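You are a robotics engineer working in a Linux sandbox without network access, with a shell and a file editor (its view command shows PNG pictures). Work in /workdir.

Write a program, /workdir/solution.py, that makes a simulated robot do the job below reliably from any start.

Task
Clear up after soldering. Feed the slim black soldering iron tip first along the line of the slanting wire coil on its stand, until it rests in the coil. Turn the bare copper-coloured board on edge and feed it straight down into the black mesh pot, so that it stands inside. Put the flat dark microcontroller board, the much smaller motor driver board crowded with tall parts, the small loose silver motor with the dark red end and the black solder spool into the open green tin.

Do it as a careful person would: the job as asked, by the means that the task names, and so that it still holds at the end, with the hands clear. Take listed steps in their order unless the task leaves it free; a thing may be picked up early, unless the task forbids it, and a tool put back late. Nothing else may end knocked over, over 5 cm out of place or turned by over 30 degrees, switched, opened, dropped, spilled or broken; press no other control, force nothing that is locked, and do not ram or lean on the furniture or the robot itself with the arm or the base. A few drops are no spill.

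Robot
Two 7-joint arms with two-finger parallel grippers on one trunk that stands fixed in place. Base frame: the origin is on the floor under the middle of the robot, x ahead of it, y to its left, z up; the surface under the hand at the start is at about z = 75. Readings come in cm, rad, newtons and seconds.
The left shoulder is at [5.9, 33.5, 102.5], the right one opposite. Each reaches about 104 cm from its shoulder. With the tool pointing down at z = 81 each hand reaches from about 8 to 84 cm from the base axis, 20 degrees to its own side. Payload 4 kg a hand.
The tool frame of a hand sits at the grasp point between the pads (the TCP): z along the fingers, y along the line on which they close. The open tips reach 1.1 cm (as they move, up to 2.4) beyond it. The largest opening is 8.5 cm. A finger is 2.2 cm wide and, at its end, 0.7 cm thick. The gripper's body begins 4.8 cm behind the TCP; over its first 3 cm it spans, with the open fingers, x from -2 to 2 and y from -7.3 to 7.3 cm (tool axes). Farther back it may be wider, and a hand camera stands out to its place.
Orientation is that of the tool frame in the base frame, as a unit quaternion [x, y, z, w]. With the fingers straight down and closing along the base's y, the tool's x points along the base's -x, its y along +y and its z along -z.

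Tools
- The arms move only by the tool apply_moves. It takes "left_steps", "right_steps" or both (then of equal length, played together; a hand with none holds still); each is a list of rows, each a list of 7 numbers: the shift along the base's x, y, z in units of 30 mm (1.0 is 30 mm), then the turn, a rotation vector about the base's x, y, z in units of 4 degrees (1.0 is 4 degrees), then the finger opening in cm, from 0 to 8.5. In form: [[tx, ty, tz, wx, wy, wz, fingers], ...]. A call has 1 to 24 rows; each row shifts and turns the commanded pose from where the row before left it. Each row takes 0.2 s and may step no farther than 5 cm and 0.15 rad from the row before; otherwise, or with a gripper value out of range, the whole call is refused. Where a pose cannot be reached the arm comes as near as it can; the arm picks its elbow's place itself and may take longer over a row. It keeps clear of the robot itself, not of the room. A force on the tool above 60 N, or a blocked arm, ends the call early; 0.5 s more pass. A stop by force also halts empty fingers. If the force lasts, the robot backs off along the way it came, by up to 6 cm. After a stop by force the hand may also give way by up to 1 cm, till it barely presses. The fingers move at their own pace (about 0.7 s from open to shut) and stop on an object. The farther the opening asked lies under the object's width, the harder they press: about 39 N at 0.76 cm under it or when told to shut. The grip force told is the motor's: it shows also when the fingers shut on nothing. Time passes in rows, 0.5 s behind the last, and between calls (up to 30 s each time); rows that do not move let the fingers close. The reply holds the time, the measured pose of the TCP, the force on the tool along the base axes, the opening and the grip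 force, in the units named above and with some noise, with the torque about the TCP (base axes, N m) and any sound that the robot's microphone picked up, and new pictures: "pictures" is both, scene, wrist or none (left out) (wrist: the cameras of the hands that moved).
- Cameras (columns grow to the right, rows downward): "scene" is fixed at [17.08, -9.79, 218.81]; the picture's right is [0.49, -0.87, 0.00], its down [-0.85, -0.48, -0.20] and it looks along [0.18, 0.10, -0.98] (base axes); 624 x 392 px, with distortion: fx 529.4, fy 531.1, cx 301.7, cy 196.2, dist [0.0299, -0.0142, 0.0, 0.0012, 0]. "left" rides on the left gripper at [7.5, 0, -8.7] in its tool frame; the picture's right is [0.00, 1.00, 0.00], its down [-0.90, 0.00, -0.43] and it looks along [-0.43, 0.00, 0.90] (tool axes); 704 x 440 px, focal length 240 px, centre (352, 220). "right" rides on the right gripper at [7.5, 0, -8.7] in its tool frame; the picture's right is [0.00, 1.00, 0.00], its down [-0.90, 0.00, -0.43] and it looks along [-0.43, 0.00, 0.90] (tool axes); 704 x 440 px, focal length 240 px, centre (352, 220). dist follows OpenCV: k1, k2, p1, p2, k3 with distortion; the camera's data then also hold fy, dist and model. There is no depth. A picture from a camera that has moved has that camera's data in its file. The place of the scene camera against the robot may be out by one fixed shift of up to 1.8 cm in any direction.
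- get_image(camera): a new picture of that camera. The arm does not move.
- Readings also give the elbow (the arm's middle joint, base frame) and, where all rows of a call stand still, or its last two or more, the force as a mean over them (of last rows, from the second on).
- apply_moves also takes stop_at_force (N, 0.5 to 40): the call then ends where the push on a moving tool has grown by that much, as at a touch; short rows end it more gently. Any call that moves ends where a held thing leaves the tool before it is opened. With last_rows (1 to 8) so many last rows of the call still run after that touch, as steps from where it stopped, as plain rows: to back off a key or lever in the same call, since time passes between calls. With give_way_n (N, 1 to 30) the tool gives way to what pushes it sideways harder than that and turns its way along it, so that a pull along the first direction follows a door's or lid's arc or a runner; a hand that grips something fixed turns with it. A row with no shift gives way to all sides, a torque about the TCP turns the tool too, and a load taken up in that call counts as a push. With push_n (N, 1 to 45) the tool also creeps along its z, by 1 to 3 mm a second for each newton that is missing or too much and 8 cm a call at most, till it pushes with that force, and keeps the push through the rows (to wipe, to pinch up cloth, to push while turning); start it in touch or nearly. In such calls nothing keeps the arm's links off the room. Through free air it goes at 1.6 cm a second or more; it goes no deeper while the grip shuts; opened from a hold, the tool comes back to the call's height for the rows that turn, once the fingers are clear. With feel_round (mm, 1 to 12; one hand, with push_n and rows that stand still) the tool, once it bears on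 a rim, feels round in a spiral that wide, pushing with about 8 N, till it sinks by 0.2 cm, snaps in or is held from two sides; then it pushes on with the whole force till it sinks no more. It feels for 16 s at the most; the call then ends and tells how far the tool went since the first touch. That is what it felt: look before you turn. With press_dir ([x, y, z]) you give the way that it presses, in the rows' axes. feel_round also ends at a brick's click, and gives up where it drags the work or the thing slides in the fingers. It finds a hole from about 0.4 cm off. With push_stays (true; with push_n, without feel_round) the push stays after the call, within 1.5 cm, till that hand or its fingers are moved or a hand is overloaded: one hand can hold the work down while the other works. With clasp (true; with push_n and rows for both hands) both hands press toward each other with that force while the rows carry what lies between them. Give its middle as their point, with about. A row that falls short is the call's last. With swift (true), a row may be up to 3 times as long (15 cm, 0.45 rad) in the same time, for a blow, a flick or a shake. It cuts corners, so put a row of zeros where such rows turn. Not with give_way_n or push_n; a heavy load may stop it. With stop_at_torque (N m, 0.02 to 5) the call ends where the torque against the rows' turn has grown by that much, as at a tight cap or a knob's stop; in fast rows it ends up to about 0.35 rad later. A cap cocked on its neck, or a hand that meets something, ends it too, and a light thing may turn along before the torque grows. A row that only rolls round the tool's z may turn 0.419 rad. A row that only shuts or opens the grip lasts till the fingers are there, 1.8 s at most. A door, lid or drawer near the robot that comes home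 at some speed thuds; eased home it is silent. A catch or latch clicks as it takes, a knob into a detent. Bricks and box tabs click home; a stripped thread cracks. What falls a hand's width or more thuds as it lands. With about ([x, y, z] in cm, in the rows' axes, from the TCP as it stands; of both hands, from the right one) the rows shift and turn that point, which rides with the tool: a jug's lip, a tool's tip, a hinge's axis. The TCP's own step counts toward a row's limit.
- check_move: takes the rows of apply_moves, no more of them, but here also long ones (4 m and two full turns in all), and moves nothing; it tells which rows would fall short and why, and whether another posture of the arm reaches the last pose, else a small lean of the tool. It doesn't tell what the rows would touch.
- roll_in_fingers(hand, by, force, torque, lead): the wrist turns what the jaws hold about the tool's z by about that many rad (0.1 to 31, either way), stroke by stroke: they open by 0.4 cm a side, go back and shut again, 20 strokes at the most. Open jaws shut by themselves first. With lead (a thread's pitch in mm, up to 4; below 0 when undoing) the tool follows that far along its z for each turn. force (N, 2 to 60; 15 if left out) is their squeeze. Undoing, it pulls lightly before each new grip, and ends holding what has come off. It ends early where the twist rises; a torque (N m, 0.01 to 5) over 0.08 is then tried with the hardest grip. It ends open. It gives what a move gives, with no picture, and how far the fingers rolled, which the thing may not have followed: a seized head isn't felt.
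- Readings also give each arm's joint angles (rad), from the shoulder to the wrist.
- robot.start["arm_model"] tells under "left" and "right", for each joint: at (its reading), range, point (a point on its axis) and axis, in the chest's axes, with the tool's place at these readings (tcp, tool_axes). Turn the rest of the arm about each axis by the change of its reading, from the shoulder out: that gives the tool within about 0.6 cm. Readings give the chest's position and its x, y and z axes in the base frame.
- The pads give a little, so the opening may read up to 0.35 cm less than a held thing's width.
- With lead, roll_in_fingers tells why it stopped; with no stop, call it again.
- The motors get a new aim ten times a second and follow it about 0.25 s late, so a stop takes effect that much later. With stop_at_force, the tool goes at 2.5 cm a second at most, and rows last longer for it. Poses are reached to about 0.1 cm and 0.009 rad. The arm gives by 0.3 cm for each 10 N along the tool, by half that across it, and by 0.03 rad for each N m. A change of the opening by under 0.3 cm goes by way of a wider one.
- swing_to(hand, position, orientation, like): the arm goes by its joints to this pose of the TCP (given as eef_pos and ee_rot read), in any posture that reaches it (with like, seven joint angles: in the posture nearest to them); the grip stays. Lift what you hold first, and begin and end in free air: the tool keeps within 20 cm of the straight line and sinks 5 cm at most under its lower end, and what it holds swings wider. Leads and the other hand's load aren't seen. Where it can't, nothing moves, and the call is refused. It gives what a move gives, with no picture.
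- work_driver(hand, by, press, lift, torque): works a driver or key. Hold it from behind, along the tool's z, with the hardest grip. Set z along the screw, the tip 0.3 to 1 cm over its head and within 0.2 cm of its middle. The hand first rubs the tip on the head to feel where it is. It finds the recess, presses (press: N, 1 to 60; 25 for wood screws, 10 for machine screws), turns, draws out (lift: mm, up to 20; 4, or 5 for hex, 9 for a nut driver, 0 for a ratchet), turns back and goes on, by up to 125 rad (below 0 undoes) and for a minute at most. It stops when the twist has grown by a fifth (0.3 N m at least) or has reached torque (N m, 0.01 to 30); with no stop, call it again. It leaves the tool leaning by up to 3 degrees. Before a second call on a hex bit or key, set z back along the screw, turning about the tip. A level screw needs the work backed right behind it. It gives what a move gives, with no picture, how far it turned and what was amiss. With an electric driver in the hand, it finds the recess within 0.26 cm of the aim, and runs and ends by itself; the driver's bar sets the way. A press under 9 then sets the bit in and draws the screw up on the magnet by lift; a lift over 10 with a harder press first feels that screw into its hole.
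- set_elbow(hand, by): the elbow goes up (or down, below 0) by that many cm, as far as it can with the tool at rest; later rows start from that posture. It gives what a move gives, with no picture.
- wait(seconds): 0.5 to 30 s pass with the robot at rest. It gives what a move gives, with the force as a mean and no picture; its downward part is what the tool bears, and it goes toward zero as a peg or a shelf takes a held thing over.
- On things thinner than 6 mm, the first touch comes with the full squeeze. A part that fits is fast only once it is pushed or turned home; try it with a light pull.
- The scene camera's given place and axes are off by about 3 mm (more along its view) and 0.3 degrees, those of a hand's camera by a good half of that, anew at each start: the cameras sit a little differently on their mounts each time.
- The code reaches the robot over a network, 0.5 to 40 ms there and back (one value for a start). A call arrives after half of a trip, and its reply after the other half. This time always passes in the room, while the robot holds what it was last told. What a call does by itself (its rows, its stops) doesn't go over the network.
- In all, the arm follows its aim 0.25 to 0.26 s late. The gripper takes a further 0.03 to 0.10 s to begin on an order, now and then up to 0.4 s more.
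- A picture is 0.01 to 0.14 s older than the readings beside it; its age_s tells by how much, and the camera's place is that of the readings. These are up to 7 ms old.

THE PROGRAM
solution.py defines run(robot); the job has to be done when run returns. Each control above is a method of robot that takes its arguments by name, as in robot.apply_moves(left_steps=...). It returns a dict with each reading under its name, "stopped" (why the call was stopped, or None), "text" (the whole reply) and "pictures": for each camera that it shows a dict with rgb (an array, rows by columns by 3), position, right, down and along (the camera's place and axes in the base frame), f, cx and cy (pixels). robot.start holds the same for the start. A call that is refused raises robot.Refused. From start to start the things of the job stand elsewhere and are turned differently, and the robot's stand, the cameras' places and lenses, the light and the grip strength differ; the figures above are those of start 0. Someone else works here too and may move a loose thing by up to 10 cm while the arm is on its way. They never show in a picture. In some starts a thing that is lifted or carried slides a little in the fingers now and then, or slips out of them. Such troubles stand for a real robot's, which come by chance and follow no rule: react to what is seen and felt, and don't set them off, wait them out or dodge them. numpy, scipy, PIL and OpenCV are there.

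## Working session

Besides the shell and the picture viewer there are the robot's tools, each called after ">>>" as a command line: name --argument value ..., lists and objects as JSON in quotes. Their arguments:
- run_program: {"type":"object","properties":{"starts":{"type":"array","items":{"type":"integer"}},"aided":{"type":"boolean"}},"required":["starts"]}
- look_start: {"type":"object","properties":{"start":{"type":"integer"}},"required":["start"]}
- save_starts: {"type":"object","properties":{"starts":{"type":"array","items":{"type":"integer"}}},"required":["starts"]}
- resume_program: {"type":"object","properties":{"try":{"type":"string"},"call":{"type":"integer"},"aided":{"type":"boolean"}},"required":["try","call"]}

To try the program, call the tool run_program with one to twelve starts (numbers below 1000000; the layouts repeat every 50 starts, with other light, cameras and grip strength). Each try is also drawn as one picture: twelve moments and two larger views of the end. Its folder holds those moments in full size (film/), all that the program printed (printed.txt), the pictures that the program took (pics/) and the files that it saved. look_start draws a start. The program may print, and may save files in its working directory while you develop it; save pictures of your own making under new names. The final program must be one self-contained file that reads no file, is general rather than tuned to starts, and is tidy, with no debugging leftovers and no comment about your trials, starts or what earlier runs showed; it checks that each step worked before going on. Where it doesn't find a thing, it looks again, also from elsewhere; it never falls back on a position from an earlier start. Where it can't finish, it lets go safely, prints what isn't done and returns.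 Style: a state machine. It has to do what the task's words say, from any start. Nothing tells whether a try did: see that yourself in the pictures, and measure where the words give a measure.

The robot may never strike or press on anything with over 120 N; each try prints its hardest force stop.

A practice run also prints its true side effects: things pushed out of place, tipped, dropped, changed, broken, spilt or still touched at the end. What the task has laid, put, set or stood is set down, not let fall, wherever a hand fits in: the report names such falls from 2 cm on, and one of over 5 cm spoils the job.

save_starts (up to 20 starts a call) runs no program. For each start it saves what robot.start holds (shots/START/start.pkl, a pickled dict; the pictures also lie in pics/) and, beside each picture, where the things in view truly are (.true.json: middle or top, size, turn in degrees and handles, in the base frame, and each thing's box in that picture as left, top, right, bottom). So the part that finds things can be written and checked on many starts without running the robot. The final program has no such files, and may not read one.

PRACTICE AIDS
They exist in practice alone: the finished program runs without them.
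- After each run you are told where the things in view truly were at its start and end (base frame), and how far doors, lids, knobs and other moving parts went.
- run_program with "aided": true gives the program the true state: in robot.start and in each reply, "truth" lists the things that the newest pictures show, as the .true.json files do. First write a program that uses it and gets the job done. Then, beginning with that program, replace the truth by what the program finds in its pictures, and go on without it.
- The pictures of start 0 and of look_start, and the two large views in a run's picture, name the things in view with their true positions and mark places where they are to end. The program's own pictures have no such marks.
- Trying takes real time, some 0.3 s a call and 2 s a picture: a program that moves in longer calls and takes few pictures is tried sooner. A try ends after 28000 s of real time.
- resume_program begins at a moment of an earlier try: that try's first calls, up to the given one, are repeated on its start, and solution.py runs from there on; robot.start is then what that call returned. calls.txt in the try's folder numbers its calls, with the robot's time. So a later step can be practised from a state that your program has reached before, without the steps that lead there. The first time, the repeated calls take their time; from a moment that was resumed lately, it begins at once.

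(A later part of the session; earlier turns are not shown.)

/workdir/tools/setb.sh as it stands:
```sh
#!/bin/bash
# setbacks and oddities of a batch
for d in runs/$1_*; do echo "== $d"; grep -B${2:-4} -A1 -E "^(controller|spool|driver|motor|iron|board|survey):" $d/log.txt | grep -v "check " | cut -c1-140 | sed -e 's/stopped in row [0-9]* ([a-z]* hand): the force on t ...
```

```bash
cd /workdir && cat src/c_vision.py
```

```text
# ---------------------------------------------------------------- pictures

LAST_ROW = 336                                  # below this row a picture shows little but the gripper


class View:
    """A hand camera's picture, in log colours relative to the bench, with the camera's pose."""

    def __init__(self, picture, mount, bench_colour, opening, load=None):
        u, _, v = np.linalg.svd(np.column_stack([picture[k] for k in ('right', 'down', 'along')]))
        self.nominal = Pose(np.array(picture['position'], float), u @ v)
        self.tool = self.nominal @ CAMERA.inverse()
        self.K = np.array([[picture['f'], 0, picture['cx'] - 0.5], [0, picture['f'], picture['cy'] - 0.5], [0, 0, 1]])
        self.rgb = picture['rgb'][:LAST_ROW + 2].copy()
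        self.correct(mount, bench_colour)
        self.past_fingers = np.zeros(self.rgb.shape[:2], np.uint8)
        self.past_fingers[2:LAST_ROW, 2:-2] = 1
        for box, side in itertools.product(gripper_boxes(opening)[:6], (1, -1)):
            self.hide(self.past_fingers, self.tool.apply(corners(box) * (1, side, 1)), 5)
        self.free = self.past_fingers.copy()    # pixels that neither the hand nor its load hides
        if load:
            self.hide(self.free, (self.tool @ load.pose).apply(corners(bounds(load.model))), 10)

    def correct(self, mount, bench_colour):
        self.pose = self.nominal @ mount
        self.image = np.log((self.rgb / bench_colour + 0.15) / 1.15).astype(np.float32)

    def hide(self, mask, points, margin):
        hull = cv2.convexHull(np.clip(self.project(points), -3000, 3000).astype(np.int32))
        cv2.fillConvexPoly(mask, hull, 0)
        cv2.polylines(mask, [hull], True, 0, 2 * margin)

    def project(self, points):
        q = self.pose.local(points) @ self.K.T
        return q[..., :2] / np.maximum(q[..., 2:], 1e-3)

    def rays(self, pixels, pose=None):
        return np.column_stack([pixels, np.ones(len(pixels))]) @ np.linalg.inv(self.K).T @ (pose or self.pose).R.T

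    def hit(self, pixels, z, pose=None):
        """Where the rays through these pixels meet a level plane."""
        pose = pose or self.pose
        rays = self.rays(pixels, pose)
        return pose.p + rays * ((z - pose.p[2]) / rays[:, 2:])

    def homography(self, z):
        """Maps (x, y, 1) on a level plane to pixels."""
        return self.K @ self.pose.R.T @ np.column_stack([[1, 0, 0], [0, 1, 0], z * UP - self.pose.p])

    def footprint(self, z):
        """Bounds of what the camera sees steeply enough of a level plane."""
        rays = self.rays(np.mgrid[0:705:16, 0:LAST_ROW + 1:12].reshape(2, -1).T)
        rays = rays[rays[:, 2] < -0.55 * np.linalg.norm(rays, axis=1)]
        spots = self.pose.p[:2] + rays[:, :2] * (z - self.pose.p[2]) / rays[:, 2:]
        return (*(spots.min(axis=0) - 2), *(spots.max(axis=0) + 2)) if len(spots) else (0, 0, 0, 0)

    def flatten(self, z, grid):
        """The picture laid on a level plane, and how far each cell of it is to be trusted."""
        to_pixels = self.homography(z) @ grid.matrix
        flags = cv2.WARP_INVERSE_MAP | cv2.INTER_LINEAR
        image = cv2.warpPerspective(self.image, to_pixels, grid.shape[::-1], flags=flags, borderMode=cv2.BORDER_REPLICATE)
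        free = cv2.warpPerspective(self.free, to_pixels, grid.shape[::-1], flags=flags)
        dx, dy, dz = grid.xs[None, :] - self.pose.p[0], grid.ys[:, None] - self.pose.p[1], z - self.pose.p[2]
        ahead = dx * self.pose.R[0, 2] + dy * self.pose.R[1, 2] + dz * self.pose.R[2, 2] > 0
        steep = -dz / np.sqrt(dx ** 2 + dy ** 2 + dz ** 2)
        return image, (free * ahead * ramp(steep, 0.62, 0.95)).astype(np.float32)


class Grid:
    """Cells on a level plane; columns run along x, rows along y."""

    def __init__(self, x0, y0, x1, y1, per_cm):
        self.origin, self.per_cm = np.array([x0, y0], float), per_cm
        self.xs = x0 + np.arange(round((x1 - x0) * per_cm)) / per_cm
        self.ys = y0 + np.arange(round((y1 - y0) * per_cm)) / per_cm
        self.shape = len(self.ys), len(self.xs)
        self.matrix = np.array([[1 / per_cm, 0, x0], [0, 1 / per_cm, y0], [0, 0, 1]])

    def crop(self, bounds):
        """The part of the grid within these bounds, and its cells."""
        (i0, i1), (j0, j1) = np.searchsorted(self.xs, bounds[::2]), np.searchsorted(self.ys, bounds[1::2])
        corners = self.origin + np.array([[i0, j0], [i1, j1]]) / self.per_cm
        return Grid(*corners.ravel(), self.per_cm), np.s_[j0:j1, i0:i1]

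    def sample(self, image, points):
        cells = ((np.asarray(points)[:, :2] - self.origin) * self.per_cm).T[::-1]
        return ndimage.map_coordinates(image, cells, order=1, mode='nearest')


def bench_colour(views):
    """The usual colour of the bench in pictures that look down on it."""
    pixels = np.mgrid[8:700:8, 8:230:8].reshape(2, -1).T
    samples = []
    for view in views:
        x, y = view.hit(pixels, BENCH).T[:2]
        u, v = pixels[(x > 48) & (x < 72) & (abs(y) < 45)].T
        samples.append(view.rgb[v, u])
    return np.maximum(np.median(np.vstack(samples), axis=0), 5)


CUES = ('edge', 'edge45', 'busy', 'green', 'copper', 'blue', 'red', 'brass', 'white', 'dark', 'coloured')


def cue_maps(image, trust, per_cm):
    """How much each cell of a flattened picture looks like each of the things' materials."""
    def top_hat(x, width):
        side = int(width * per_cm) | 1
        return cv2.morphologyEx(x, cv2.MORPH_TOPHAT, np.ones((side, side), np.uint8))

    light = cv2.transform(image, np.full((1, 3), 1 / 3))
    soft = cv2.GaussianBlur(image, (0, 0), 0.06 * per_cm)
    a, b = soft[..., 0] - soft[..., 1], soft[..., 2] - soft[..., 1]
    smooth = cv2.GaussianBlur(light, (0, 0), 0.05 * per_cm + 0.2)
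    gx, gy = (cv2.Scharr(smooth, cv2.CV_32F, *d) for d in ((1, 0), (0, 1)))
    energy = gx * gx + gy * gy
    quiet = max(np.median(energy[trust > 0][::3]), 1e-6)
    edge = energy + 8 * quiet
    chroma = cv2.magnitude(a, b)
    return {
        'edge': (gx * gx - gy * gy) / edge,
        'edge45': 2 * gx * gy / edge,
        'busy': ramp(np.sqrt(energy) * per_cm / 32, 0.4, 1.6),
        'green': ramp(-a, 0.06, 0.14) * ramp(-b, 0.12, 0.25),
        'copper': ramp(a, 0.08, 0.18) * ramp(-b, 0.2, 0.32) * ramp(light, 0.45, 0.8),
        'blue': ramp(b - a, 0.06, 0.18) * ramp(b, -0.1, -0.02),
        'red': ramp(a, 0.08, 0.3) * ramp(a + b, 0.0, 0.15),
        'brass': ramp(top_hat(a - b, 2.4), 0.12, 0.45) * ramp(a - b, 0.1, 0.35),
        'white': ramp(top_hat(light, 3.4), 0.3, 0.8) * ramp(light, 0.2, 0.6) * ramp(chroma, 0.3, 0.18),
        'dark': ramp(light, 0.75, 0.3),
        'coloured': ramp(chroma, 0.15, 0.3)}


@dataclass(frozen=True)
class Match:
    model: Model
    pose: Pose
    score: float
    seen: float = 1.0                           # the share of the thing that was in view

    @property
    def odds(self):
        return self.score / self.model.sure

    @property
    def sure(self):
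        return self.odds >= 1


def combine(marks, values):
    """Weighted geometric mean over the expected marks, lowered by those that should be absent."""
    norm = sum(m.weight for m in marks if not m.absent)
    logs = [m.weight * np.log(np.clip(1 - v if m.absent else v + 0.02, 0.02, 1)) for m, v in zip(marks, values)]
    return np.exp(sum(logs) / norm)


def climb(score, start, step):
    """The nearest peak of a function of a few variables."""
    simplex = np.vstack([start, start + step * np.eye(len(start))])
    best = minimize(lambda v: -score(v), start, method='Nelder-Mead',
                    options=dict(initial_simplex=simplex, xatol=0.004, fatol=1e-4))
    return best.x, -best.fun


class Evidence:
    """Cues from several views, fused on level planes, and the search for things in them."""

    def __init__(self, views, area, per_cm):
        self.views, self.grid, self.planes = views, Grid(*area, per_cm), {}

    def plane(self, z):
        """The cue maps at one height; the last few are kept."""
        z = round(z, 2)
        self.planes[z] = self.planes.pop(z, None) or self.fuse(z)
        if len(self.planes) > 6:
            del self.planes[next(iter(self.planes))]
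        return self.planes[z]

    def fuse(self, z):
        total = np.full(self.grid.shape, 0.03, np.float32)
        sums = {cue: np.zeros_like(total) for cue in CUES}
        for view in self.views:
            part, cells = self.grid.crop(view.footprint(z))
            if min(part.shape) < 8:
                continue
            image, trust = view.flatten(z, part)
            if not trust.any():
                continue
            total[cells] += trust
            for cue, value in cue_maps(image, trust, self.grid.per_cm).items():
                sums[cue][cells] += value * trust
        return {cue: value / total for cue, value in sums.items()} | {'seen': 1 - 0.03 / total}

    @staticmethod
    def terms(mark, yaw):
        """A mark turned by yaw: its points and, for each cue map, the points' weights."""
        c, s = heading(yaw)[:2]
        points = mark.points @ [[c, s], [-s, c]]
        share = np.full(len(points), 1 / len(points))
        if mark.normals is None:
            return points, {mark.cue: share}
        double = 2 * (mark.normals + np.radians(yaw))
        return points, {'edge': share * np.cos(double), 'edge45': share * np.sin(double)}

    def values(self, model, x, y, yaw, floor):
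        """For each mark: its cue's mean where it is in view, and how much of it is."""
        values, shares = [], []
        for mark in model.marks:
            points, weights = self.terms(mark, yaw)
            plane, points = self.plane(floor + mark.z), points + (x, y)
            shares.append(self.grid.sample(plane['seen'], points).mean())
            values.append(sum(self.grid.sample(plane[c], points) @ w for c, w in weights.items()) / max(shares[-1], 0.2))
        return values, shares

    def polish(self, model, x, y, yaw, floor, thorough=False, stiffness=0.01):
        """The best match near this pose; a thorough search also tries the poses round it and the thing turned about."""
        lever = np.radians(model.radius)
        start = np.array([x, y, yaw * lever])

        def score(v):
            values = self.values(model, v[0], v[1], v[2] / lever, floor)[0]
            return combine(model.marks, values) * (1 - stiffness * np.sum((v - start)[:2] ** 2))

        starts = [start]
        for about in np.arange(0, model.period, 180) if thorough else ():
            nearby = start + (0, 0, about * lever) + 0.35 * (np.array(list(np.ndindex(3, 3, 3))) - 1)
            starts += sorted(nearby, key=score)[-2:]
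        (x, y, turned), top = max((climb(score, v, 0.15) for v in starts), key=lambda peak: peak[1])
        seen = np.mean(self.values(model, x, y, turned / lever, floor)[1])
        return Match(model, standing(x, y, turned / lever, floor), float(top), float(seen))

    def search(self, model, floor=BENCH, count=1, allowed=None):
        """The best matches of a model, the best first."""
        skip = max(1, round(self.grid.per_cm / 4))
        per_cm = self.grid.per_cm / skip
        xs, ys = np.meshgrid(self.grid.xs[::skip], self.grid.ys[::skip])
        pad = int(model.radius * per_cm) + 2
        coarse = {(cue, mark.z): np.pad(cv2.GaussianBlur(image, (0, 0), 0.4 * skip)[::skip, ::skip], pad)
                  for mark in model.marks for cue, image in self.plane(floor + mark.z).items() if cue.startswith(mark.cue)}
        steps = max(1, int(np.radians(model.period) * model.radius / 0.6))
        best = best_yaw = 0
        for yaw in np.arange(steps) * model.period / steps:
            values = []
            for mark in model.marks:
                points, weights = self.terms(mark, yaw)
                chosen = np.unique(np.linspace(0, len(points) - 1, 31 if steps > 1 else 97).astype(int))
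                cells = np.round(points[chosen] * per_cm).astype(int) + pad
                value = np.zeros(xs.shape, np.float32)
                for cue, weight in weights.items():
                    for (i, j), w in zip(cells, weight[chosen] * len(points) / len(chosen)):
                        cv2.scaleAdd(coarse[cue, mark.z][j:j + xs.shape[0], i:i + xs.shape[1]], w, value, value)
                values.append(value)
            score = combine(model.marks, values)
            best_yaw, best = np.where(score > best, yaw, best_yaw), np.maximum(score, best)
        if allowed is not None:
            best = best * allowed(xs, ys)
        matches = []
        for _ in range(count + 1):
            peak = np.unravel_index(best.argmax(), best.shape)
            if best[peak] > 0:
                matches.append(self.polish(model, xs[peak], ys[peak], best_yaw[peak], floor))
            best = best * (np.hypot(xs - xs[peak], ys - ys[peak]) > max(2.5, 0.7 * model.radius))
        return sorted(matches, key=lambda m: -m.score * min(1, m.seen / 0.8))[:count]


def refined(match, views, per_cm, **options):
    """A match fitted anew to these views."""
    (x, y, z), half = match.pose.p, match.model.radius + 3
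    evidence = Evidence(views, (x - half, y - half, x + half, y + half), per_cm)
    return evidence.polish(match.model, x, y, match.pose.yaw, z, **options)


class Sight:
    """Cues in one picture, for a thing that doesn't lie level."""

    def __init__(self, view, point):
        self.view = view
        per_cm = view.K[0, 0] / view.pose.local(point)[2]
        self.cues = cue_maps(view.image, view.past_fingers, per_cm) | {'seen': np.float32(view.past_fingers)}

    def values(self, marks, pose):
        values = []
        for mark in marks:
            points = np.column_stack([mark.points, np.full(len(mark.points), mark.z)])
            pixels = self.view.project(pose.apply(points))

            def at(cue):
                return ndimage.map_coordinates(self.cues[cue], pixels.T[::-1], order=1)

            value = at(mark.cue)
            if mark.normals is not None:
                along = np.column_stack([-np.sin(mark.normals), np.cos(mark.normals), 0 * mark.normals])
                du, dv = (self.view.project(pose.apply(points + 0.05 * along)) - pixels).T
                double = 2 * np.arctan2(du, -dv)
                value = value * np.cos(double) + at('edge45') * np.sin(double)
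            seen = at('seen')
            values.append(value @ seen / max(seen.sum(), 0.2 * len(seen)))
        return values

    def score(self, marks, pose):
        return float(combine(marks, self.values(marks, pose)))

    def facing(self, pose):
        """The pose of the iron or its coil, rolled about its line until the marks face the camera."""
        middle = pose.apply(SHOULDER * UP)
        y = unit(np.cross(self.view.pose.p - middle, pose.R[:, 0]))
        R = np.column_stack([pose.R[:, 0], y, np.cross(pose.R[:, 0], y)])
        return Pose(middle - R @ (SHOULDER * UP), R)

    def shift(self, marks, pose):
        """The level shift from this pose at which the marks show best, and how well they do."""
        def score(v):
            return self.score(marks, pose.shifted([*v, 0])) * ramp(np.hypot(*v), 1.8, 1.2)

        best, top = climb(score, np.array(max(itertools.product(np.linspace(-0.8, 0.8, 9), repeat=2), key=score)), 0.1)
        return np.array([*best, 0]), top


def stereo_points(views, top=104.0):
    """Points on whatever rises from the bench, where neighbouring views agree on its height."""
    shrink = np.array([[0.5, 0, -0.25], [0, 0.5, -0.25], [0, 0, 1]])
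    small = [cv2.resize(v.image.mean(axis=2)[:236], None, fx=0.5, fy=0.5, interpolation=cv2.INTER_AREA) for v in views]
    size = small[0].shape[::-1]

    def local(x):
        return cv2.blur(x, (5, 5))

    points = []
    for view, image in zip(views, small):
        near = np.argsort([np.linalg.norm(v.pose.p - view.pose.p) for v in views])[1:6]
        eye = view.pose.p[2]
        heights = eye - 1 / np.linspace(1 / (eye - BENCH + 3), 1 / (eye - top), 150)
        mean = local(image)
        spread = np.sqrt(np.maximum(local(image * image) - mean * mean, 0))
        volume = []
        for z in heights:
            likeness = []
            for k in near:
                to_other = shrink @ views[k].homography(z) @ np.linalg.inv(shrink @ view.homography(z))
                other = cv2.warpPerspective(small[k], to_other, size, flags=cv2.WARP_INVERSE_MAP | cv2.INTER_LINEAR, borderValue=9)
                other_mean = local(other)
                power = spread * spread + local(other * other) - other_mean * other_mean
                match = 2 * (local(image * other) - mean * other_mean) / (power + 0.002)
                likeness.append(match - np.minimum(abs(mean - other_mean) * 1.5, 2))
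            first = second = np.full(image.shape, -1, np.float32)
            for x in likeness:
                first, second = np.maximum(first, x), np.maximum(second, np.minimum(first, x))
            volume.append((first + second) / 2)
        volume = np.array(volume)
        level, best = volume.argmax(axis=0), volume.max(axis=0)
        rival = functools.reduce(np.maximum, (np.where(abs(k - level) > 4, layer, -1) for k, layer in enumerate(volume)))
        rows, cols = np.nonzero((spread > 0.05) & (best > 0.7) & (best - rival > 0.12) & (heights[level] > BENCH + 1.7))
        points.append(view.hit(np.column_stack([cols, rows]) * 2 + 0.5, heights[level[rows, cols]][:, None]))
    trees = [cKDTree(p) for p in points]
    cloud = np.vstack(points)
    witnesses = sum(np.isfinite(tree.query(cloud, distance_upper_bound=0.7)[0]) for tree in trees)
    return np.unique(np.round(cloud[witnesses >= 2] / 0.7), axis=0) * 0.7


def calibrate(views, centre):
    """How a camera sits on its mount, from the bench's grain seen by it from several sides."""
    per_cm, half, slack = 14, 20, 11
    grid = Grid(centre[0] - 22, centre[1] - 22, centre[0] + 22, centre[1] + 22, per_cm)
    flats = []
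    for view in views:
        image, trust = view.flatten(BENCH, grid)
        light = image.mean(axis=2)
        inside = cv2.erode((trust > 0.3).astype(np.uint8), np.ones((2 * (half + slack) + 1,) * 2, np.uint8), borderValue=0)
        flats.append((cv2.GaussianBlur(light, (0, 0), 1.4) - cv2.GaussianBlur(light, (0, 0), 7), inside))
    pairs = []
    for i, j in itertools.combinations(range(len(views)), 2):
        found = []
        for row, col in np.argwhere((flats[i][1] & flats[j][1])[::half, ::half]) * half:
            wide = half + slack
            piece = flats[i][0][row - half:row + half + 1, col - half:col + half + 1]
            fit = cv2.matchTemplate(flats[j][0][row - wide:row + wide + 1, col - wide:col + wide + 1], piece, cv2.TM_CCOEFF_NORMED)
            _, top, _, (u, v) = cv2.minMaxLoc(fit)
            if piece.std() < 0.06 and top > 0.7 and 0 < min(u, v) and max(u, v) < 2 * slack:
                du, dv = ((a - b) / (2 * (a + b - 2 * top)) for a, b in (fit[v, [u - 1, u + 1]], fit[[v - 1, v + 1], u]))
                here = np.array([grid.xs[col], grid.ys[row], BENCH])
                there = here + np.array([u + du - slack, v + dv - slack, 0]) / per_cm
                found.append((views[i].project(here), views[j].project(there)))
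        if found:
            pairs.append((views[i], views[j], np.array(found)))

    def mount(d):
        return Pose(d[:3], Rotation.from_rotvec(d[3:]).as_matrix())

    def misfit(d):
        parts = [d[:3] / 0.17, d[3:] / 0.003]
        for a, b, pixels in pairs:
            gaps = (a.hit(pixels[:, 0], BENCH, a.nominal @ mount(d)) - b.hit(pixels[:, 1], BENCH, b.nominal @ mount(d)))[:, :2] / 0.03
            parts.append((gaps / (1 + gaps ** 2) ** 0.25).ravel() * np.sqrt(6 / (len(pixels) + 5)))
        return np.concatenate(parts)

    fit = least_squares(misfit, np.zeros(6), x_scale=[1, 1, 1, 0.02, 0.02, 0.02])
    return mount(fit.x), sum(len(px) for _, _, px in pairs)
```

View /workdir/v/zoom.png

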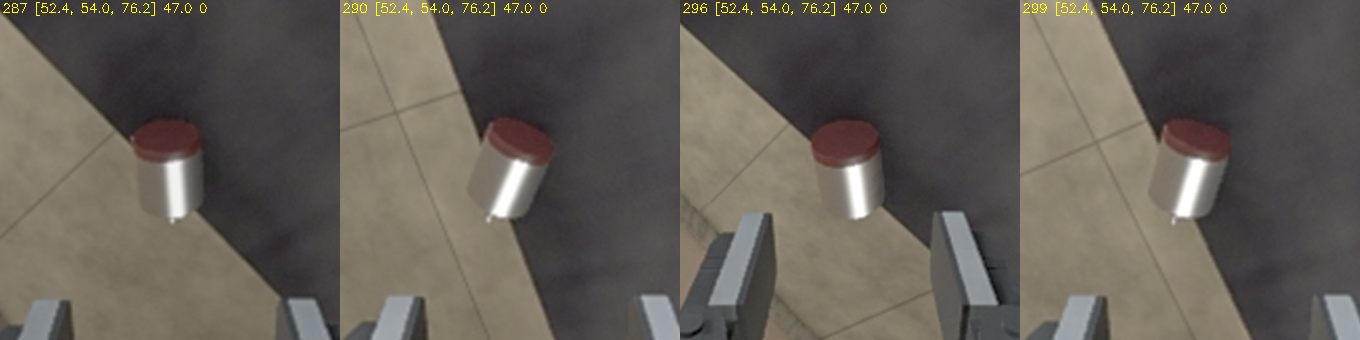

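View /workdir/v/pp.png

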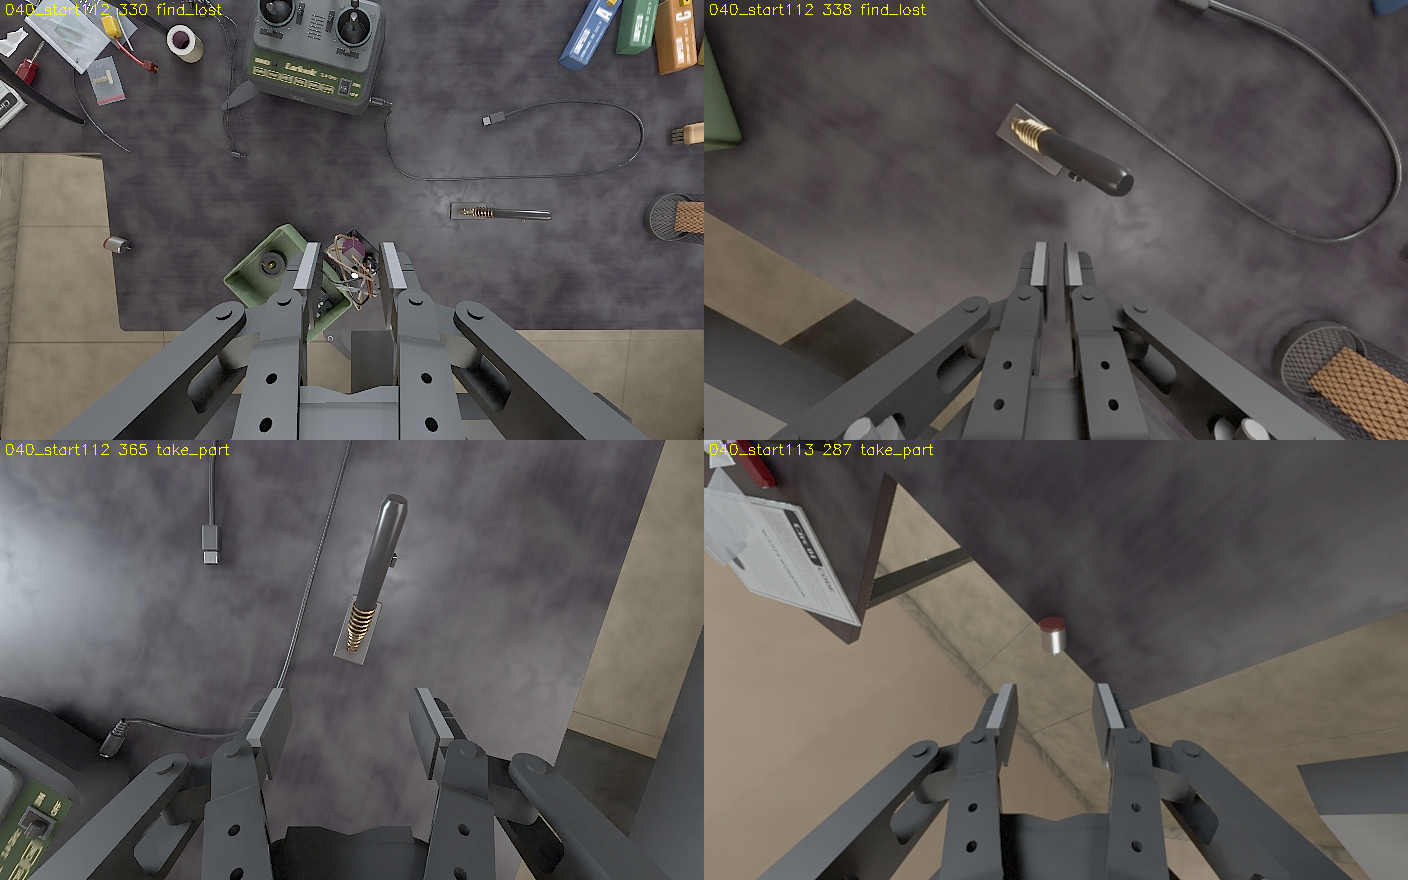

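```bash
cd /workdir && sed -n 1,210p src/b_models.py | grep -v "^$" | sed -n 8,200p; tools/setb.sh 040 4 | cut -c1-130 | awk '/^== /{p=($2!~/112|113/)} p' | grep -v "spot r2.5\|^--" | head -90
```

```text
    weight: float = 1.0
    normals: np.ndarray = None                  # directions across an edge, in rad
    absent: bool = False
def segment(a, b, spacing=0.12):
    count = max(2, int(np.linalg.norm(np.subtract(b, a)) / spacing))
    return np.linspace(a, b, count)
def edges(z, lines, weight=1.0, absent=False):
    parts = [segment(a, b) for a, b in lines]
    normals = [np.full(len(p), np.arctan2(*(p[-1] - p[0])[::-1]) + np.pi / 2) for p in parts]
    return Mark('edge', z, np.vstack(parts), weight, np.concatenate(normals), absent)
def outline(x, y, corner=0.0):
    """The sides of a rectangle with these half sizes."""
    a, b = x - corner, y - corner
    return [((-a, y), (a, y)), ((-a, -y), (a, -y)), ((x, -b), (x, b)), ((-x, -b), (-x, b))]
def circle(radius, spacing=0.12):
    angles = np.linspace(0, 2 * np.pi, max(6, int(2 * np.pi * radius / spacing)), endpoint=False)
    return radius * np.column_stack([np.cos(angles), np.sin(angles)])
def rings(z, radii, weight=1.0):
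    points = np.vstack([circle(r) for r in radii])
    return Mark('edge', z, points, weight, np.arctan2(points[:, 1], points[:, 0]))
def patch(cue, z, boxes, weight=1.0, absent=False):
    """A cue that fills boxes given as (x0, x1, y0, y1)."""
    points = []
    for x0, x1, y0, y1 in boxes:
        spacing = max(0.12, np.sqrt((x1 - x0) * (y1 - y0) / 600))
        xs, ys = (np.linspace(a, b, max(1, round((b - a) / spacing)) + 1) for a, b in ((x0, x1), (y0, y1)))
        points += itertools.product(xs, ys)
    return Mark(cue, z, np.array(points), weight, absent=absent)
def stroke(cue, z, lines, weight=1.0, absent=False):
    return Mark(cue, z, np.vstack([segment(a, b) for a, b in lines]), weight, absent=absent)
def border(cue, z, x, y, weight=1.0, absent=False):
    return stroke(cue, z, outline(x, y), weight, absent)
def hoop(cue, z, radii, weight=1.0, absent=False):
    return Mark(cue, z, np.vstack([circle(r) for r in radii]), weight, absent=absent)
@dataclass(frozen=True, eq=False)
class Model:
    """A thing in one of its resting positions; its frame is under its middle, on the surface."""
    name: str
    size: tuple
    marks: tuple
    period: float                               # turn after which it looks the same; 0 if round
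    sure: float                                 # score from which a match counts
    round: bool = False
    tumbled: bool = False                       # whether it only comes to lie like this by a fall
    @property
    def radius(self):
        return max(np.linalg.norm(m.points, axis=1).max() for m in self.marks)
COIL_SLANT = 55.0
COIL_AXIS = np.array([np.cos(np.radians(COIL_SLANT)), 0.0, np.sin(np.radians(COIL_SLANT))])
COIL_SEAT = np.array([-1.89, 0.0, 1.2])         # where the tip comes to rest, in the stand's frame
COIL_LENGTH = 5.7
COIL_MOUTH = COIL_SEAT + COIL_LENGTH * COIL_AXIS
def coil_slice(z, half):
    x = COIL_SEAT[0] + (z - COIL_SEAT[2]) / np.tan(np.radians(COIL_SLANT))
    return patch('brass', z, [(x - half, x + half, -half, half)], 0.6)
def blade_edges(z, side):
    """The leading or trailing edges of the drone's propeller, which reaches out over the bench."""
    widths = ((1.8, 0.5), (4.0, 0.9), (5.8, 1.15), (7.5, 1.05), (9.4, 0.72), (11.0, 0.25))
    return edges(z, [((end * a[0], end * side * a[1]), (end * b[0], end * side * b[1]))
                     for end in (1, -1) for a, b in zip(widths, widths[1:])])
MODELS = [
    Model('tin', (17.0, 13.0, 5.0), (
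        edges(5.0, outline(8.4, 6.4, 0.8)),
        patch('green', 3.5, [(-8, 8, -6, 6)]),
        border('green', 5.0, 8.0, 6.0),
        border('green', 5.0, 9.1, 7.1, absent=True)), 180, 0.55),
    Model('board', (5.0, 6.6, 0.16), (
        edges(0.16, outline(2.5, 3.3)),
        patch('copper', 0.16, [(-2.3, 2.3, -3.1, 3.1)]),
        border('copper', 0.16, 2.3, 3.1),
        border('copper', 0.16, 2.9, 3.7, 2, absent=True)), 180, 0.6),
    Model('pot', (8.0, 8.0, 9.8), (
        rings(9.8, (3.72, 4.0), 3),
        rings(0.3, (3.75, 3.95)),
        hoop('coloured', 9.8, (3.86,), 2, absent=True)), 0, 0.33, round=True),
    Model('stand', (6.0, 3.0, 6.4), (
        edges(0.3, outline(3.0, 1.5)),
        coil_slice(2.05, 0.4), coil_slice(3.5, 0.5), coil_slice(5.0, 0.6),
        border('brass', 3.5, 3.4, 2.2, 2, absent=True)), 360, 0.55),
    Model('iron', (12.5, 1.3, 1.3), (
        edges(0.65, [((-5.8, 0.6), (-0.5, 0.66)), ((0.8, 0.52), (3.3, 0.52))], 0.7),
        edges(0.65, [((-5.8, -0.6), (-0.5, -0.66)), ((0.8, -0.52), (3.3, -0.52))], 0.7),
        edges(0.65, [((3.8, y), (6.0, y / 3)) for y in (-0.2, 0.2)]),
        edges(0.65, [((3.55, -0.5), (3.55, 0.5))], 0.5),
        edges(0.65, [((-6.25, -0.3), (-6.25, 0.3))], 0.3),
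        stroke('white', 0.65, [((3.7, 0), (6.0, 0))], 0.7),
        stroke('dark', 0.65, [((-1.0, y), (3.3, y)) for y in (-0.36, 0.36)], 0.7),
        edges(0.65, [((4.0, y), (6.0, y)) for y in (-0.65, 0.65)], absent=True),
        edges(0.65, [((6.6, y), (7.6, y)) for y in (-0.2, 0.2)], absent=True),
        edges(0.65, [((-7.6, y), (-6.7, y)) for y in (-0.6, -0.2, 0.2, 0.6)], absent=True),
        edges(0.65, [((-6.0, y), (6.0, y)) for y in (-1.4, 1.4)], absent=True),
        stroke('white', 0.65, [((6.6, 0), (7.6, 0))], absent=True),
        stroke('busy', 0.65, [((4.2, y), (6.0, y)) for y in (-0.65, 0.65)], 2, absent=True),
        stroke('coloured', 0.65, [((-6.0, 0), (6.0, 0))], 2, absent=True)), 360, 0.4),
    Model('controller', (5.6, 6.9, 1.4), (
        edges(0.3, outline(2.8, 3.45)),
        patch('blue', 0.3, [(-2.5, 2.5, -3.3, 2.9)]),
        border('blue', 0.3, 3.3, 3.95, 2, absent=True),
        patch('brass', 1.05, [(-2.7, -2.55, -1.1, 3.1)], 0.4),
        patch('brass', 1.05, [(2.55, 2.7, -1.1, 3.1)], 0.4),
        patch('white', 0.65, [(-1.25, -0.45, -1.55, -1.25), (-0.2, 1.0, -2.15, -1.85),
                             (-1.5, -1.0, -3.3, -2.8)], 0.4)), 360, 0.36),
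    Model('driver', (4.4, 2.4, 2.7), (
        patch('busy', 1.5, [(-1.6, 1.7, -0.8, 0.8)]),
        stroke('brass', 1.5, [((-1.85, 0.6), (-1.25, 0.0))]),
        stroke('brass', 2.05, [((-1.3, 0.0), (0.1, 0.85))]),
        stroke('brass', 2.4, [((0.7, 0.5), (1.1, 0.25)), ((1.2, -0.7), (1.4, -0.9))], 0.7),
        stroke('white', 2.4, [((-0.3, -0.55), (1.4, 0.0)), ((0.3, 0.2), (0.55, -0.25))]),
        stroke('white', 1.5, [((1.6, -0.1), (2.0, -0.1))], 0.5),
        patch('red', 0.65, [(-0.9, -0.3, 0.25, 0.6)], 0.4),
        patch('blue', 0.3, [(-1.1, 0.0, -1.1, -0.75), (0.0, 1.5, 0.9, 1.15)], 0.3),
        edges(0.3, [((-1.2, y), (1.5, y)) for y in (-1.2, 1.2)], 0.8),
        border('busy', 1.5, 2.9, 1.9, 2, absent=True),
        border('copper', 1.5, 2.9, 1.9, 3, absent=True),
        stroke('white', 2.05, [((-1.3, 0.0), (0.0, 0.8))], absent=True),
        stroke('brass', 2.4, [((-0.1, -0.5), (0.9, -0.2))], absent=True)), 360, 0.47),
    Model('motor', (2.4, 2.8, 2.4), (
        edges(1.5, [((x, -1.3), (x, 1.3)) for x in (-1.22, 1.22)]),
        edges(1.5, [((x, 1.7), (x, 2.2)) for x in (-0.13, 0.13)], 0.12),
        patch('white', 2.05, [(-0.6, 0.6, -0.9, 1.25)], 0.8),
        patch('red', 2.05, [(-1.1, 1.1, -1.45, -1.1)]),
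        edges(2.05, [((-0.9, y), (0.9, y)) for y in (-0.3, 0.2, 0.7)], absent=True),
        patch('coloured', 2.05, [(-0.8, 0.8, -0.6, 1.1)], 1.5, absent=True),
        patch('white', 1.5, [(-1.9, -1.6, -1.5, 1.5), (1.6, 1.9, -1.5, 1.5), (-1.2, 1.2, -2.0, -1.5)], 2, absent=True),
        patch('red', 2.05, [(-2.4, -1.7, -1.6, -0.9), (1.7, 2.4, -1.6, -0.9), (-1.0, 1.0, -2.8, -2.1), (-0.8, 0.8, -0.5, 1.1)],
              3, absent=True)), 360, 0.41),
    Model('spool', (4.4, 4.4, 3.4), (
        rings(2.05, (2.17,)),
        rings(2.05, (1.62,)),
        hoop('brass', 2.05, (0.12, 0.3), 0.7),
        hoop('dark', 2.05, (1.2, 1.9), 1.5),
        hoop('brass', 2.05, (1.2, 1.9), 2, absent=True)), 0, 0.55, round=True),
    Model('propeller', (22.8, 2.4, 24.3), (
        blade_edges(22.0, -1),
        blade_edges(22.6, 1),
        hoop('brass', 20.0, (0.9, 1.2), 0.7),
        stroke('coloured', 22.6, [((3 * x, 0), (9 * x, 0)) for x in (1, -1)], absent=True),
        stroke('busy', 22.6, [((6 * x, 0), (9 * x, 0)) for x in (1, -1)], absent=True)), 180, 0.35),
    Model('controller', (5.6, 6.9, 1.4), (      # on its back
        edges(1.2, outline(2.8, 3.45)),
        patch('blue', 1.2, [(-2.5, 2.5, -3.2, 3.2)]),
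        patch('busy', 1.2, [(-1.8, 1.8, -1.8, 1.8)], 2, absent=True),
        border('blue', 1.2, 3.3, 3.95, 2, absent=True)), 180, 0.45, tumbled=True),
    Model('driver', (4.4, 4.4, 2.4), (          # on its side
        hoop('busy', 1.5, (0.4, 0.8, 1.2), 2),
        hoop('brass', 1.5, (0.4, 0.8, 1.2, 1.6), 0.3),
        hoop('white', 1.5, (0.4, 0.8, 1.2, 1.6), 0.3),
        hoop('busy', 1.5, (2.5, 3.0), 6, absent=True)), 0, 0.4, round=True, tumbled=True),
    Model('motor', (2.4, 2.4, 2.8), (           # on its end
        rings(2.7, (1.15,)),
        hoop('white', 2.7, (0.4, 0.8)),
        hoop('busy', 2.7, (0.6,), absent=True),
        hoop('white', 2.7, (1.7, 2.0), 3, absent=True)), 0, 0.58, round=True, tumbled=True),
    Model('spool', (4.6, 4.6, 3.4), (           # on its head
        rings(2.3, (2.1,), 2),
        rings(2.3, (0.55,)),
        hoop('busy', 2.3, (1.1, 1.5), 3, absent=True),
        hoop('coloured', 2.3, (1.1, 1.5), 3, absent=True)), 0, 0.38, round=True, tumbled=True),
]
# Marks for things that don't lie level. The coil's are in the frame of the iron that rests in it.
COIL_MARKS = (patch('brass', 0.6, [(0.7, 3.3, -0.65, 0.65)]),
              stroke('brass', 0.6, [((0.5, y), (3.5, y)) for y in (-1.1, 1.1)], 2, absent=True),
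              stroke('brass', 0.6, [((0.0, -0.6), (0.0, 0.6))], 2, absent=True))
HANDLE_MARKS = (edges(0.6, [((-5.6, 0.62), (-0.2, 0.64))]),
                edges(0.6, [((-5.6, -0.62), (-0.2, -0.64))]),
                edges(0.6, [((-6.25, -0.3), (-6.25, 0.3))], 0.3),
                edges(0.6, [((-5.6, y), (-0.2, y)) for y in (-1.4, 1.4)], absent=True))
SHADED_BOARD_MARKS = (patch('coloured', 0.08, [(-2.3, 2.3, -3.1, 3.1)]),
                      border('coloured', 0.08, 2.2, 3.0),
                      border('coloured', 0.08, 3.0, 4.1, 2, absent=True))
== runs/040_start110
 [217] lean 17.48627906976914;
== runs/040_start111
   [309] HELD driver off [ 0.1   0.36 -0.12] 1.0 w 1.96 z 79.0
   [313] 496.6 right STOP p[62.01, -19.2, 77.83] F[-0.1, -0.2, 0.3] w1.96
   [314] fingers right 2.56 w2.51 g0.0 F[0.2, -0.4, -0.5] p[ 62.   -19.2   77.83] z[ 0.    0.21 -0.98] az-90
driver: no grasp has room
[318] recover driver/driver t=501.8 cpu=141
 [216] lean 15.423421385287961; [296] covered True; [348] covered True;
== runs/040_start114
   [154] fingers right 3.70 w4.91 g29.6 F[-1.6, 0.4, 3.0] p[ 63.59 -16.28  77.39] z[ 0.18  0.29 -0.94] az58
   [155] HELD board off [-0.06 -0.03 -0.01] -0.1 w 4.91 z 78.7
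   [157] HELD board off [-1.16 -0.9   3.7 ] -5.6 w 3.74 z 78.9
   [157] 226.3 right stopped in row 14 (right hand): the held thing left the tool p[62.39, -14.16, 81.22] F[0.0, 0.7, 0.1] w3.74
board: the board left the fingers
[157] recover board/board t=226.3 cpu=95
   [186] HELD board off [ 0.03  0.03 -0.  ] 0.0 w 4.97 z 78.8
[186] hand_over board/board t=261.3 cpu=97
   [188] HELD board off [-1.14 -0.52  5.42] -18.8 w 3.7 z 80.2
   [188] 267.5 left stopped in row 24 (left hand): the held thing left the tool; p[57.83, -8.24, 82.53] F[1.2, 1.2, 0.1] w3.7
board: the board left the fingers
[188] recover board/board t=267.5 cpu=98
   TRUTH copper perfboard [53.6, -15.2, 75.1] -> [54.1, -14.5, 75.1] -116.0 0
   [217] fingers left 3.70 w3.77 g1.0 F[-0.1, -0.6, 3.7] p[ 57.72 -11.18  77.64] z[ 0.31 -0.16 -0.94] az-27
   TRUTH copper perfboard [54.1, -14.5, 75.1] -> [53.7, -15.0, 75.1] -116.0 0
   [218] fingers left 5.70 w5.76 g0.4 F[-0.1, -0.6, 1.1] p[ 57.67 -11.11  77.33] z[ 0.3  -0.15 -0.94] az-27
board: the fingers missed the board
[218] recover board/board t=301.0 cpu=100
 [276] lean 18.862910863243634;
== runs/040_start115
 [193] lean 15.478811248652356;
== runs/040_start116
   TRUTH cordless soldering iron [40.3, -4.8, 75.6] -> [44.0, -7.3, 75.6] -88.0 90
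   [123] fingers left -0.10 w0.03 g26.7 F[0.2, -0.2, 0.2] p[38.03 -4.13 77.66] z[ 0.17  0.   -0.98] az0
   [124] fingers left 2.80 w2.81 g0.0 F[-1.0, 0.0, 0.6] p[38.02 -4.12 77.77] z[ 0.17  0.   -0.98] az-0
iron: the fingers missed the iron
[124] recover iron/iron t=171.7 cpu=94
 [218] lean 16.26449191618944; [297] covered True; [320] covered True; [323] covered True; [323] covered True;
== runs/040_start117
   TRUTH copper perfboard [59.7, -13.6, 75.1] -> [60.6, -14.2, 75.1] 136.0 0
   [153] 223.0 right stopped in row 3 (right hand): the held thing left the tool; p[60.0, -13.38, 77.65] F[0.3, 0.8, 1.3] w3.71
   [153] fingers right 3.70 w3.71 g0.1 F[0.3, 0.8, 1.3] p[ 60.   -13.38  77.65] z[ 0.25  0.23 -0.94] az45
   [154] fingers right 5.70 w5.71 g0.1 F[-0.9, -0.8, -0.5] p[ 59.98 -13.4   77.61] z[ 0.25  0.23 -0.94] az45
board: the fingers missed the board
[154] recover board/board t=224.5 cpu=98
   [174] HELD controller off [0.08 0.02 0.23] 0.9 w 5.48 z 76.0
   [175] 252.7 left STOP p[45.94, -9.85, 77.41] F[0.3, -0.6, 0.1] w5.48
   [176] fingers left 6.08 w6.04 g0.0 F[-0.1, 0.5, 0.1] p[45.94 -9.85 77.41] z[-0.01  0.   -1.  ] az-60
board: no grasp has room
[180] recover board/board t=257.5 cpu=100
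   TRUTH copper perfboard [60.6, -14.2, 75.1] -> [60.2, -13.7, 75.1] 136.0 0
   [200] 280.9 right stopped in row 3 (right hand): the held thing left the tool; p[60.88, -13.89, 77.62] F[-1.0, -0.2, 1.3] w3.74
   [200] fingers right 3.70 w3.74 g0.2 F[-1.0, -0.2, 1.3] p[ 60.88 -13.89  77.62] z[ 0.23  0.25 -0.94] az46
   [201] fingers right 5.70 w5.73 g0.0 F[-0.2, -1.1, 0.3] p[ 60.88 -13.89  77.62] z[ 0.23  0.25 -0.94] az46
board: the fingers missed the board
[201] recover board/board t=282.4 cpu=101
board: no grasp has room
[202] recover board/board t=284.1 cpu=102
   [243] HELD board off [0.07 0.04 0.02] -0.0 w 4.9 z 78.9
[243] hand_over board/board t=333.8 cpu=103
   [245] HELD board off [-1.14 -1.35  3.89] -3.2 w 3.93 z 79.0
   [245] 336.9 left stopped in row 6 (left hand): the held thing left the tool;  p[52.0, -20.01, 81.38] F[0.0, 0.4, -0.2] w3.93
board: the board left the fingers
[245] recover board/board t=336.9 cpu=105
   [277] HELD board off [ 0.    0.01 -0.05] 0.0 w 4.95 z 78.9
[277] hand_over board/board t=379.2 cpu=107
   [279] HELD board off [-0.78 -2.72  3.88] -1.9 w 3.68 z 78.9
   [279] 382.1 left stopped in row 5 (left hand): the held thing left the tool;  p[53.36, -20.87, 81.23] F[-0.1, 0.3, -0.4] w3.68
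board: the board left the fingers
[279] recover board/board t=382.1 cpu=108
 [336] WRIST left [-0.1 1.4 -1.2 1.8 -0.5 -0.4 1.7]; [347] WRIST left [-0.3 0.1 0. 1.7 -0. 1.3 0.3]; [372] lean 16.810042490720924
== runs/040_start120
 [212] lean 16.263886931984096;
== runs/040_start155
 [188] lean 17.346438150173196;
```

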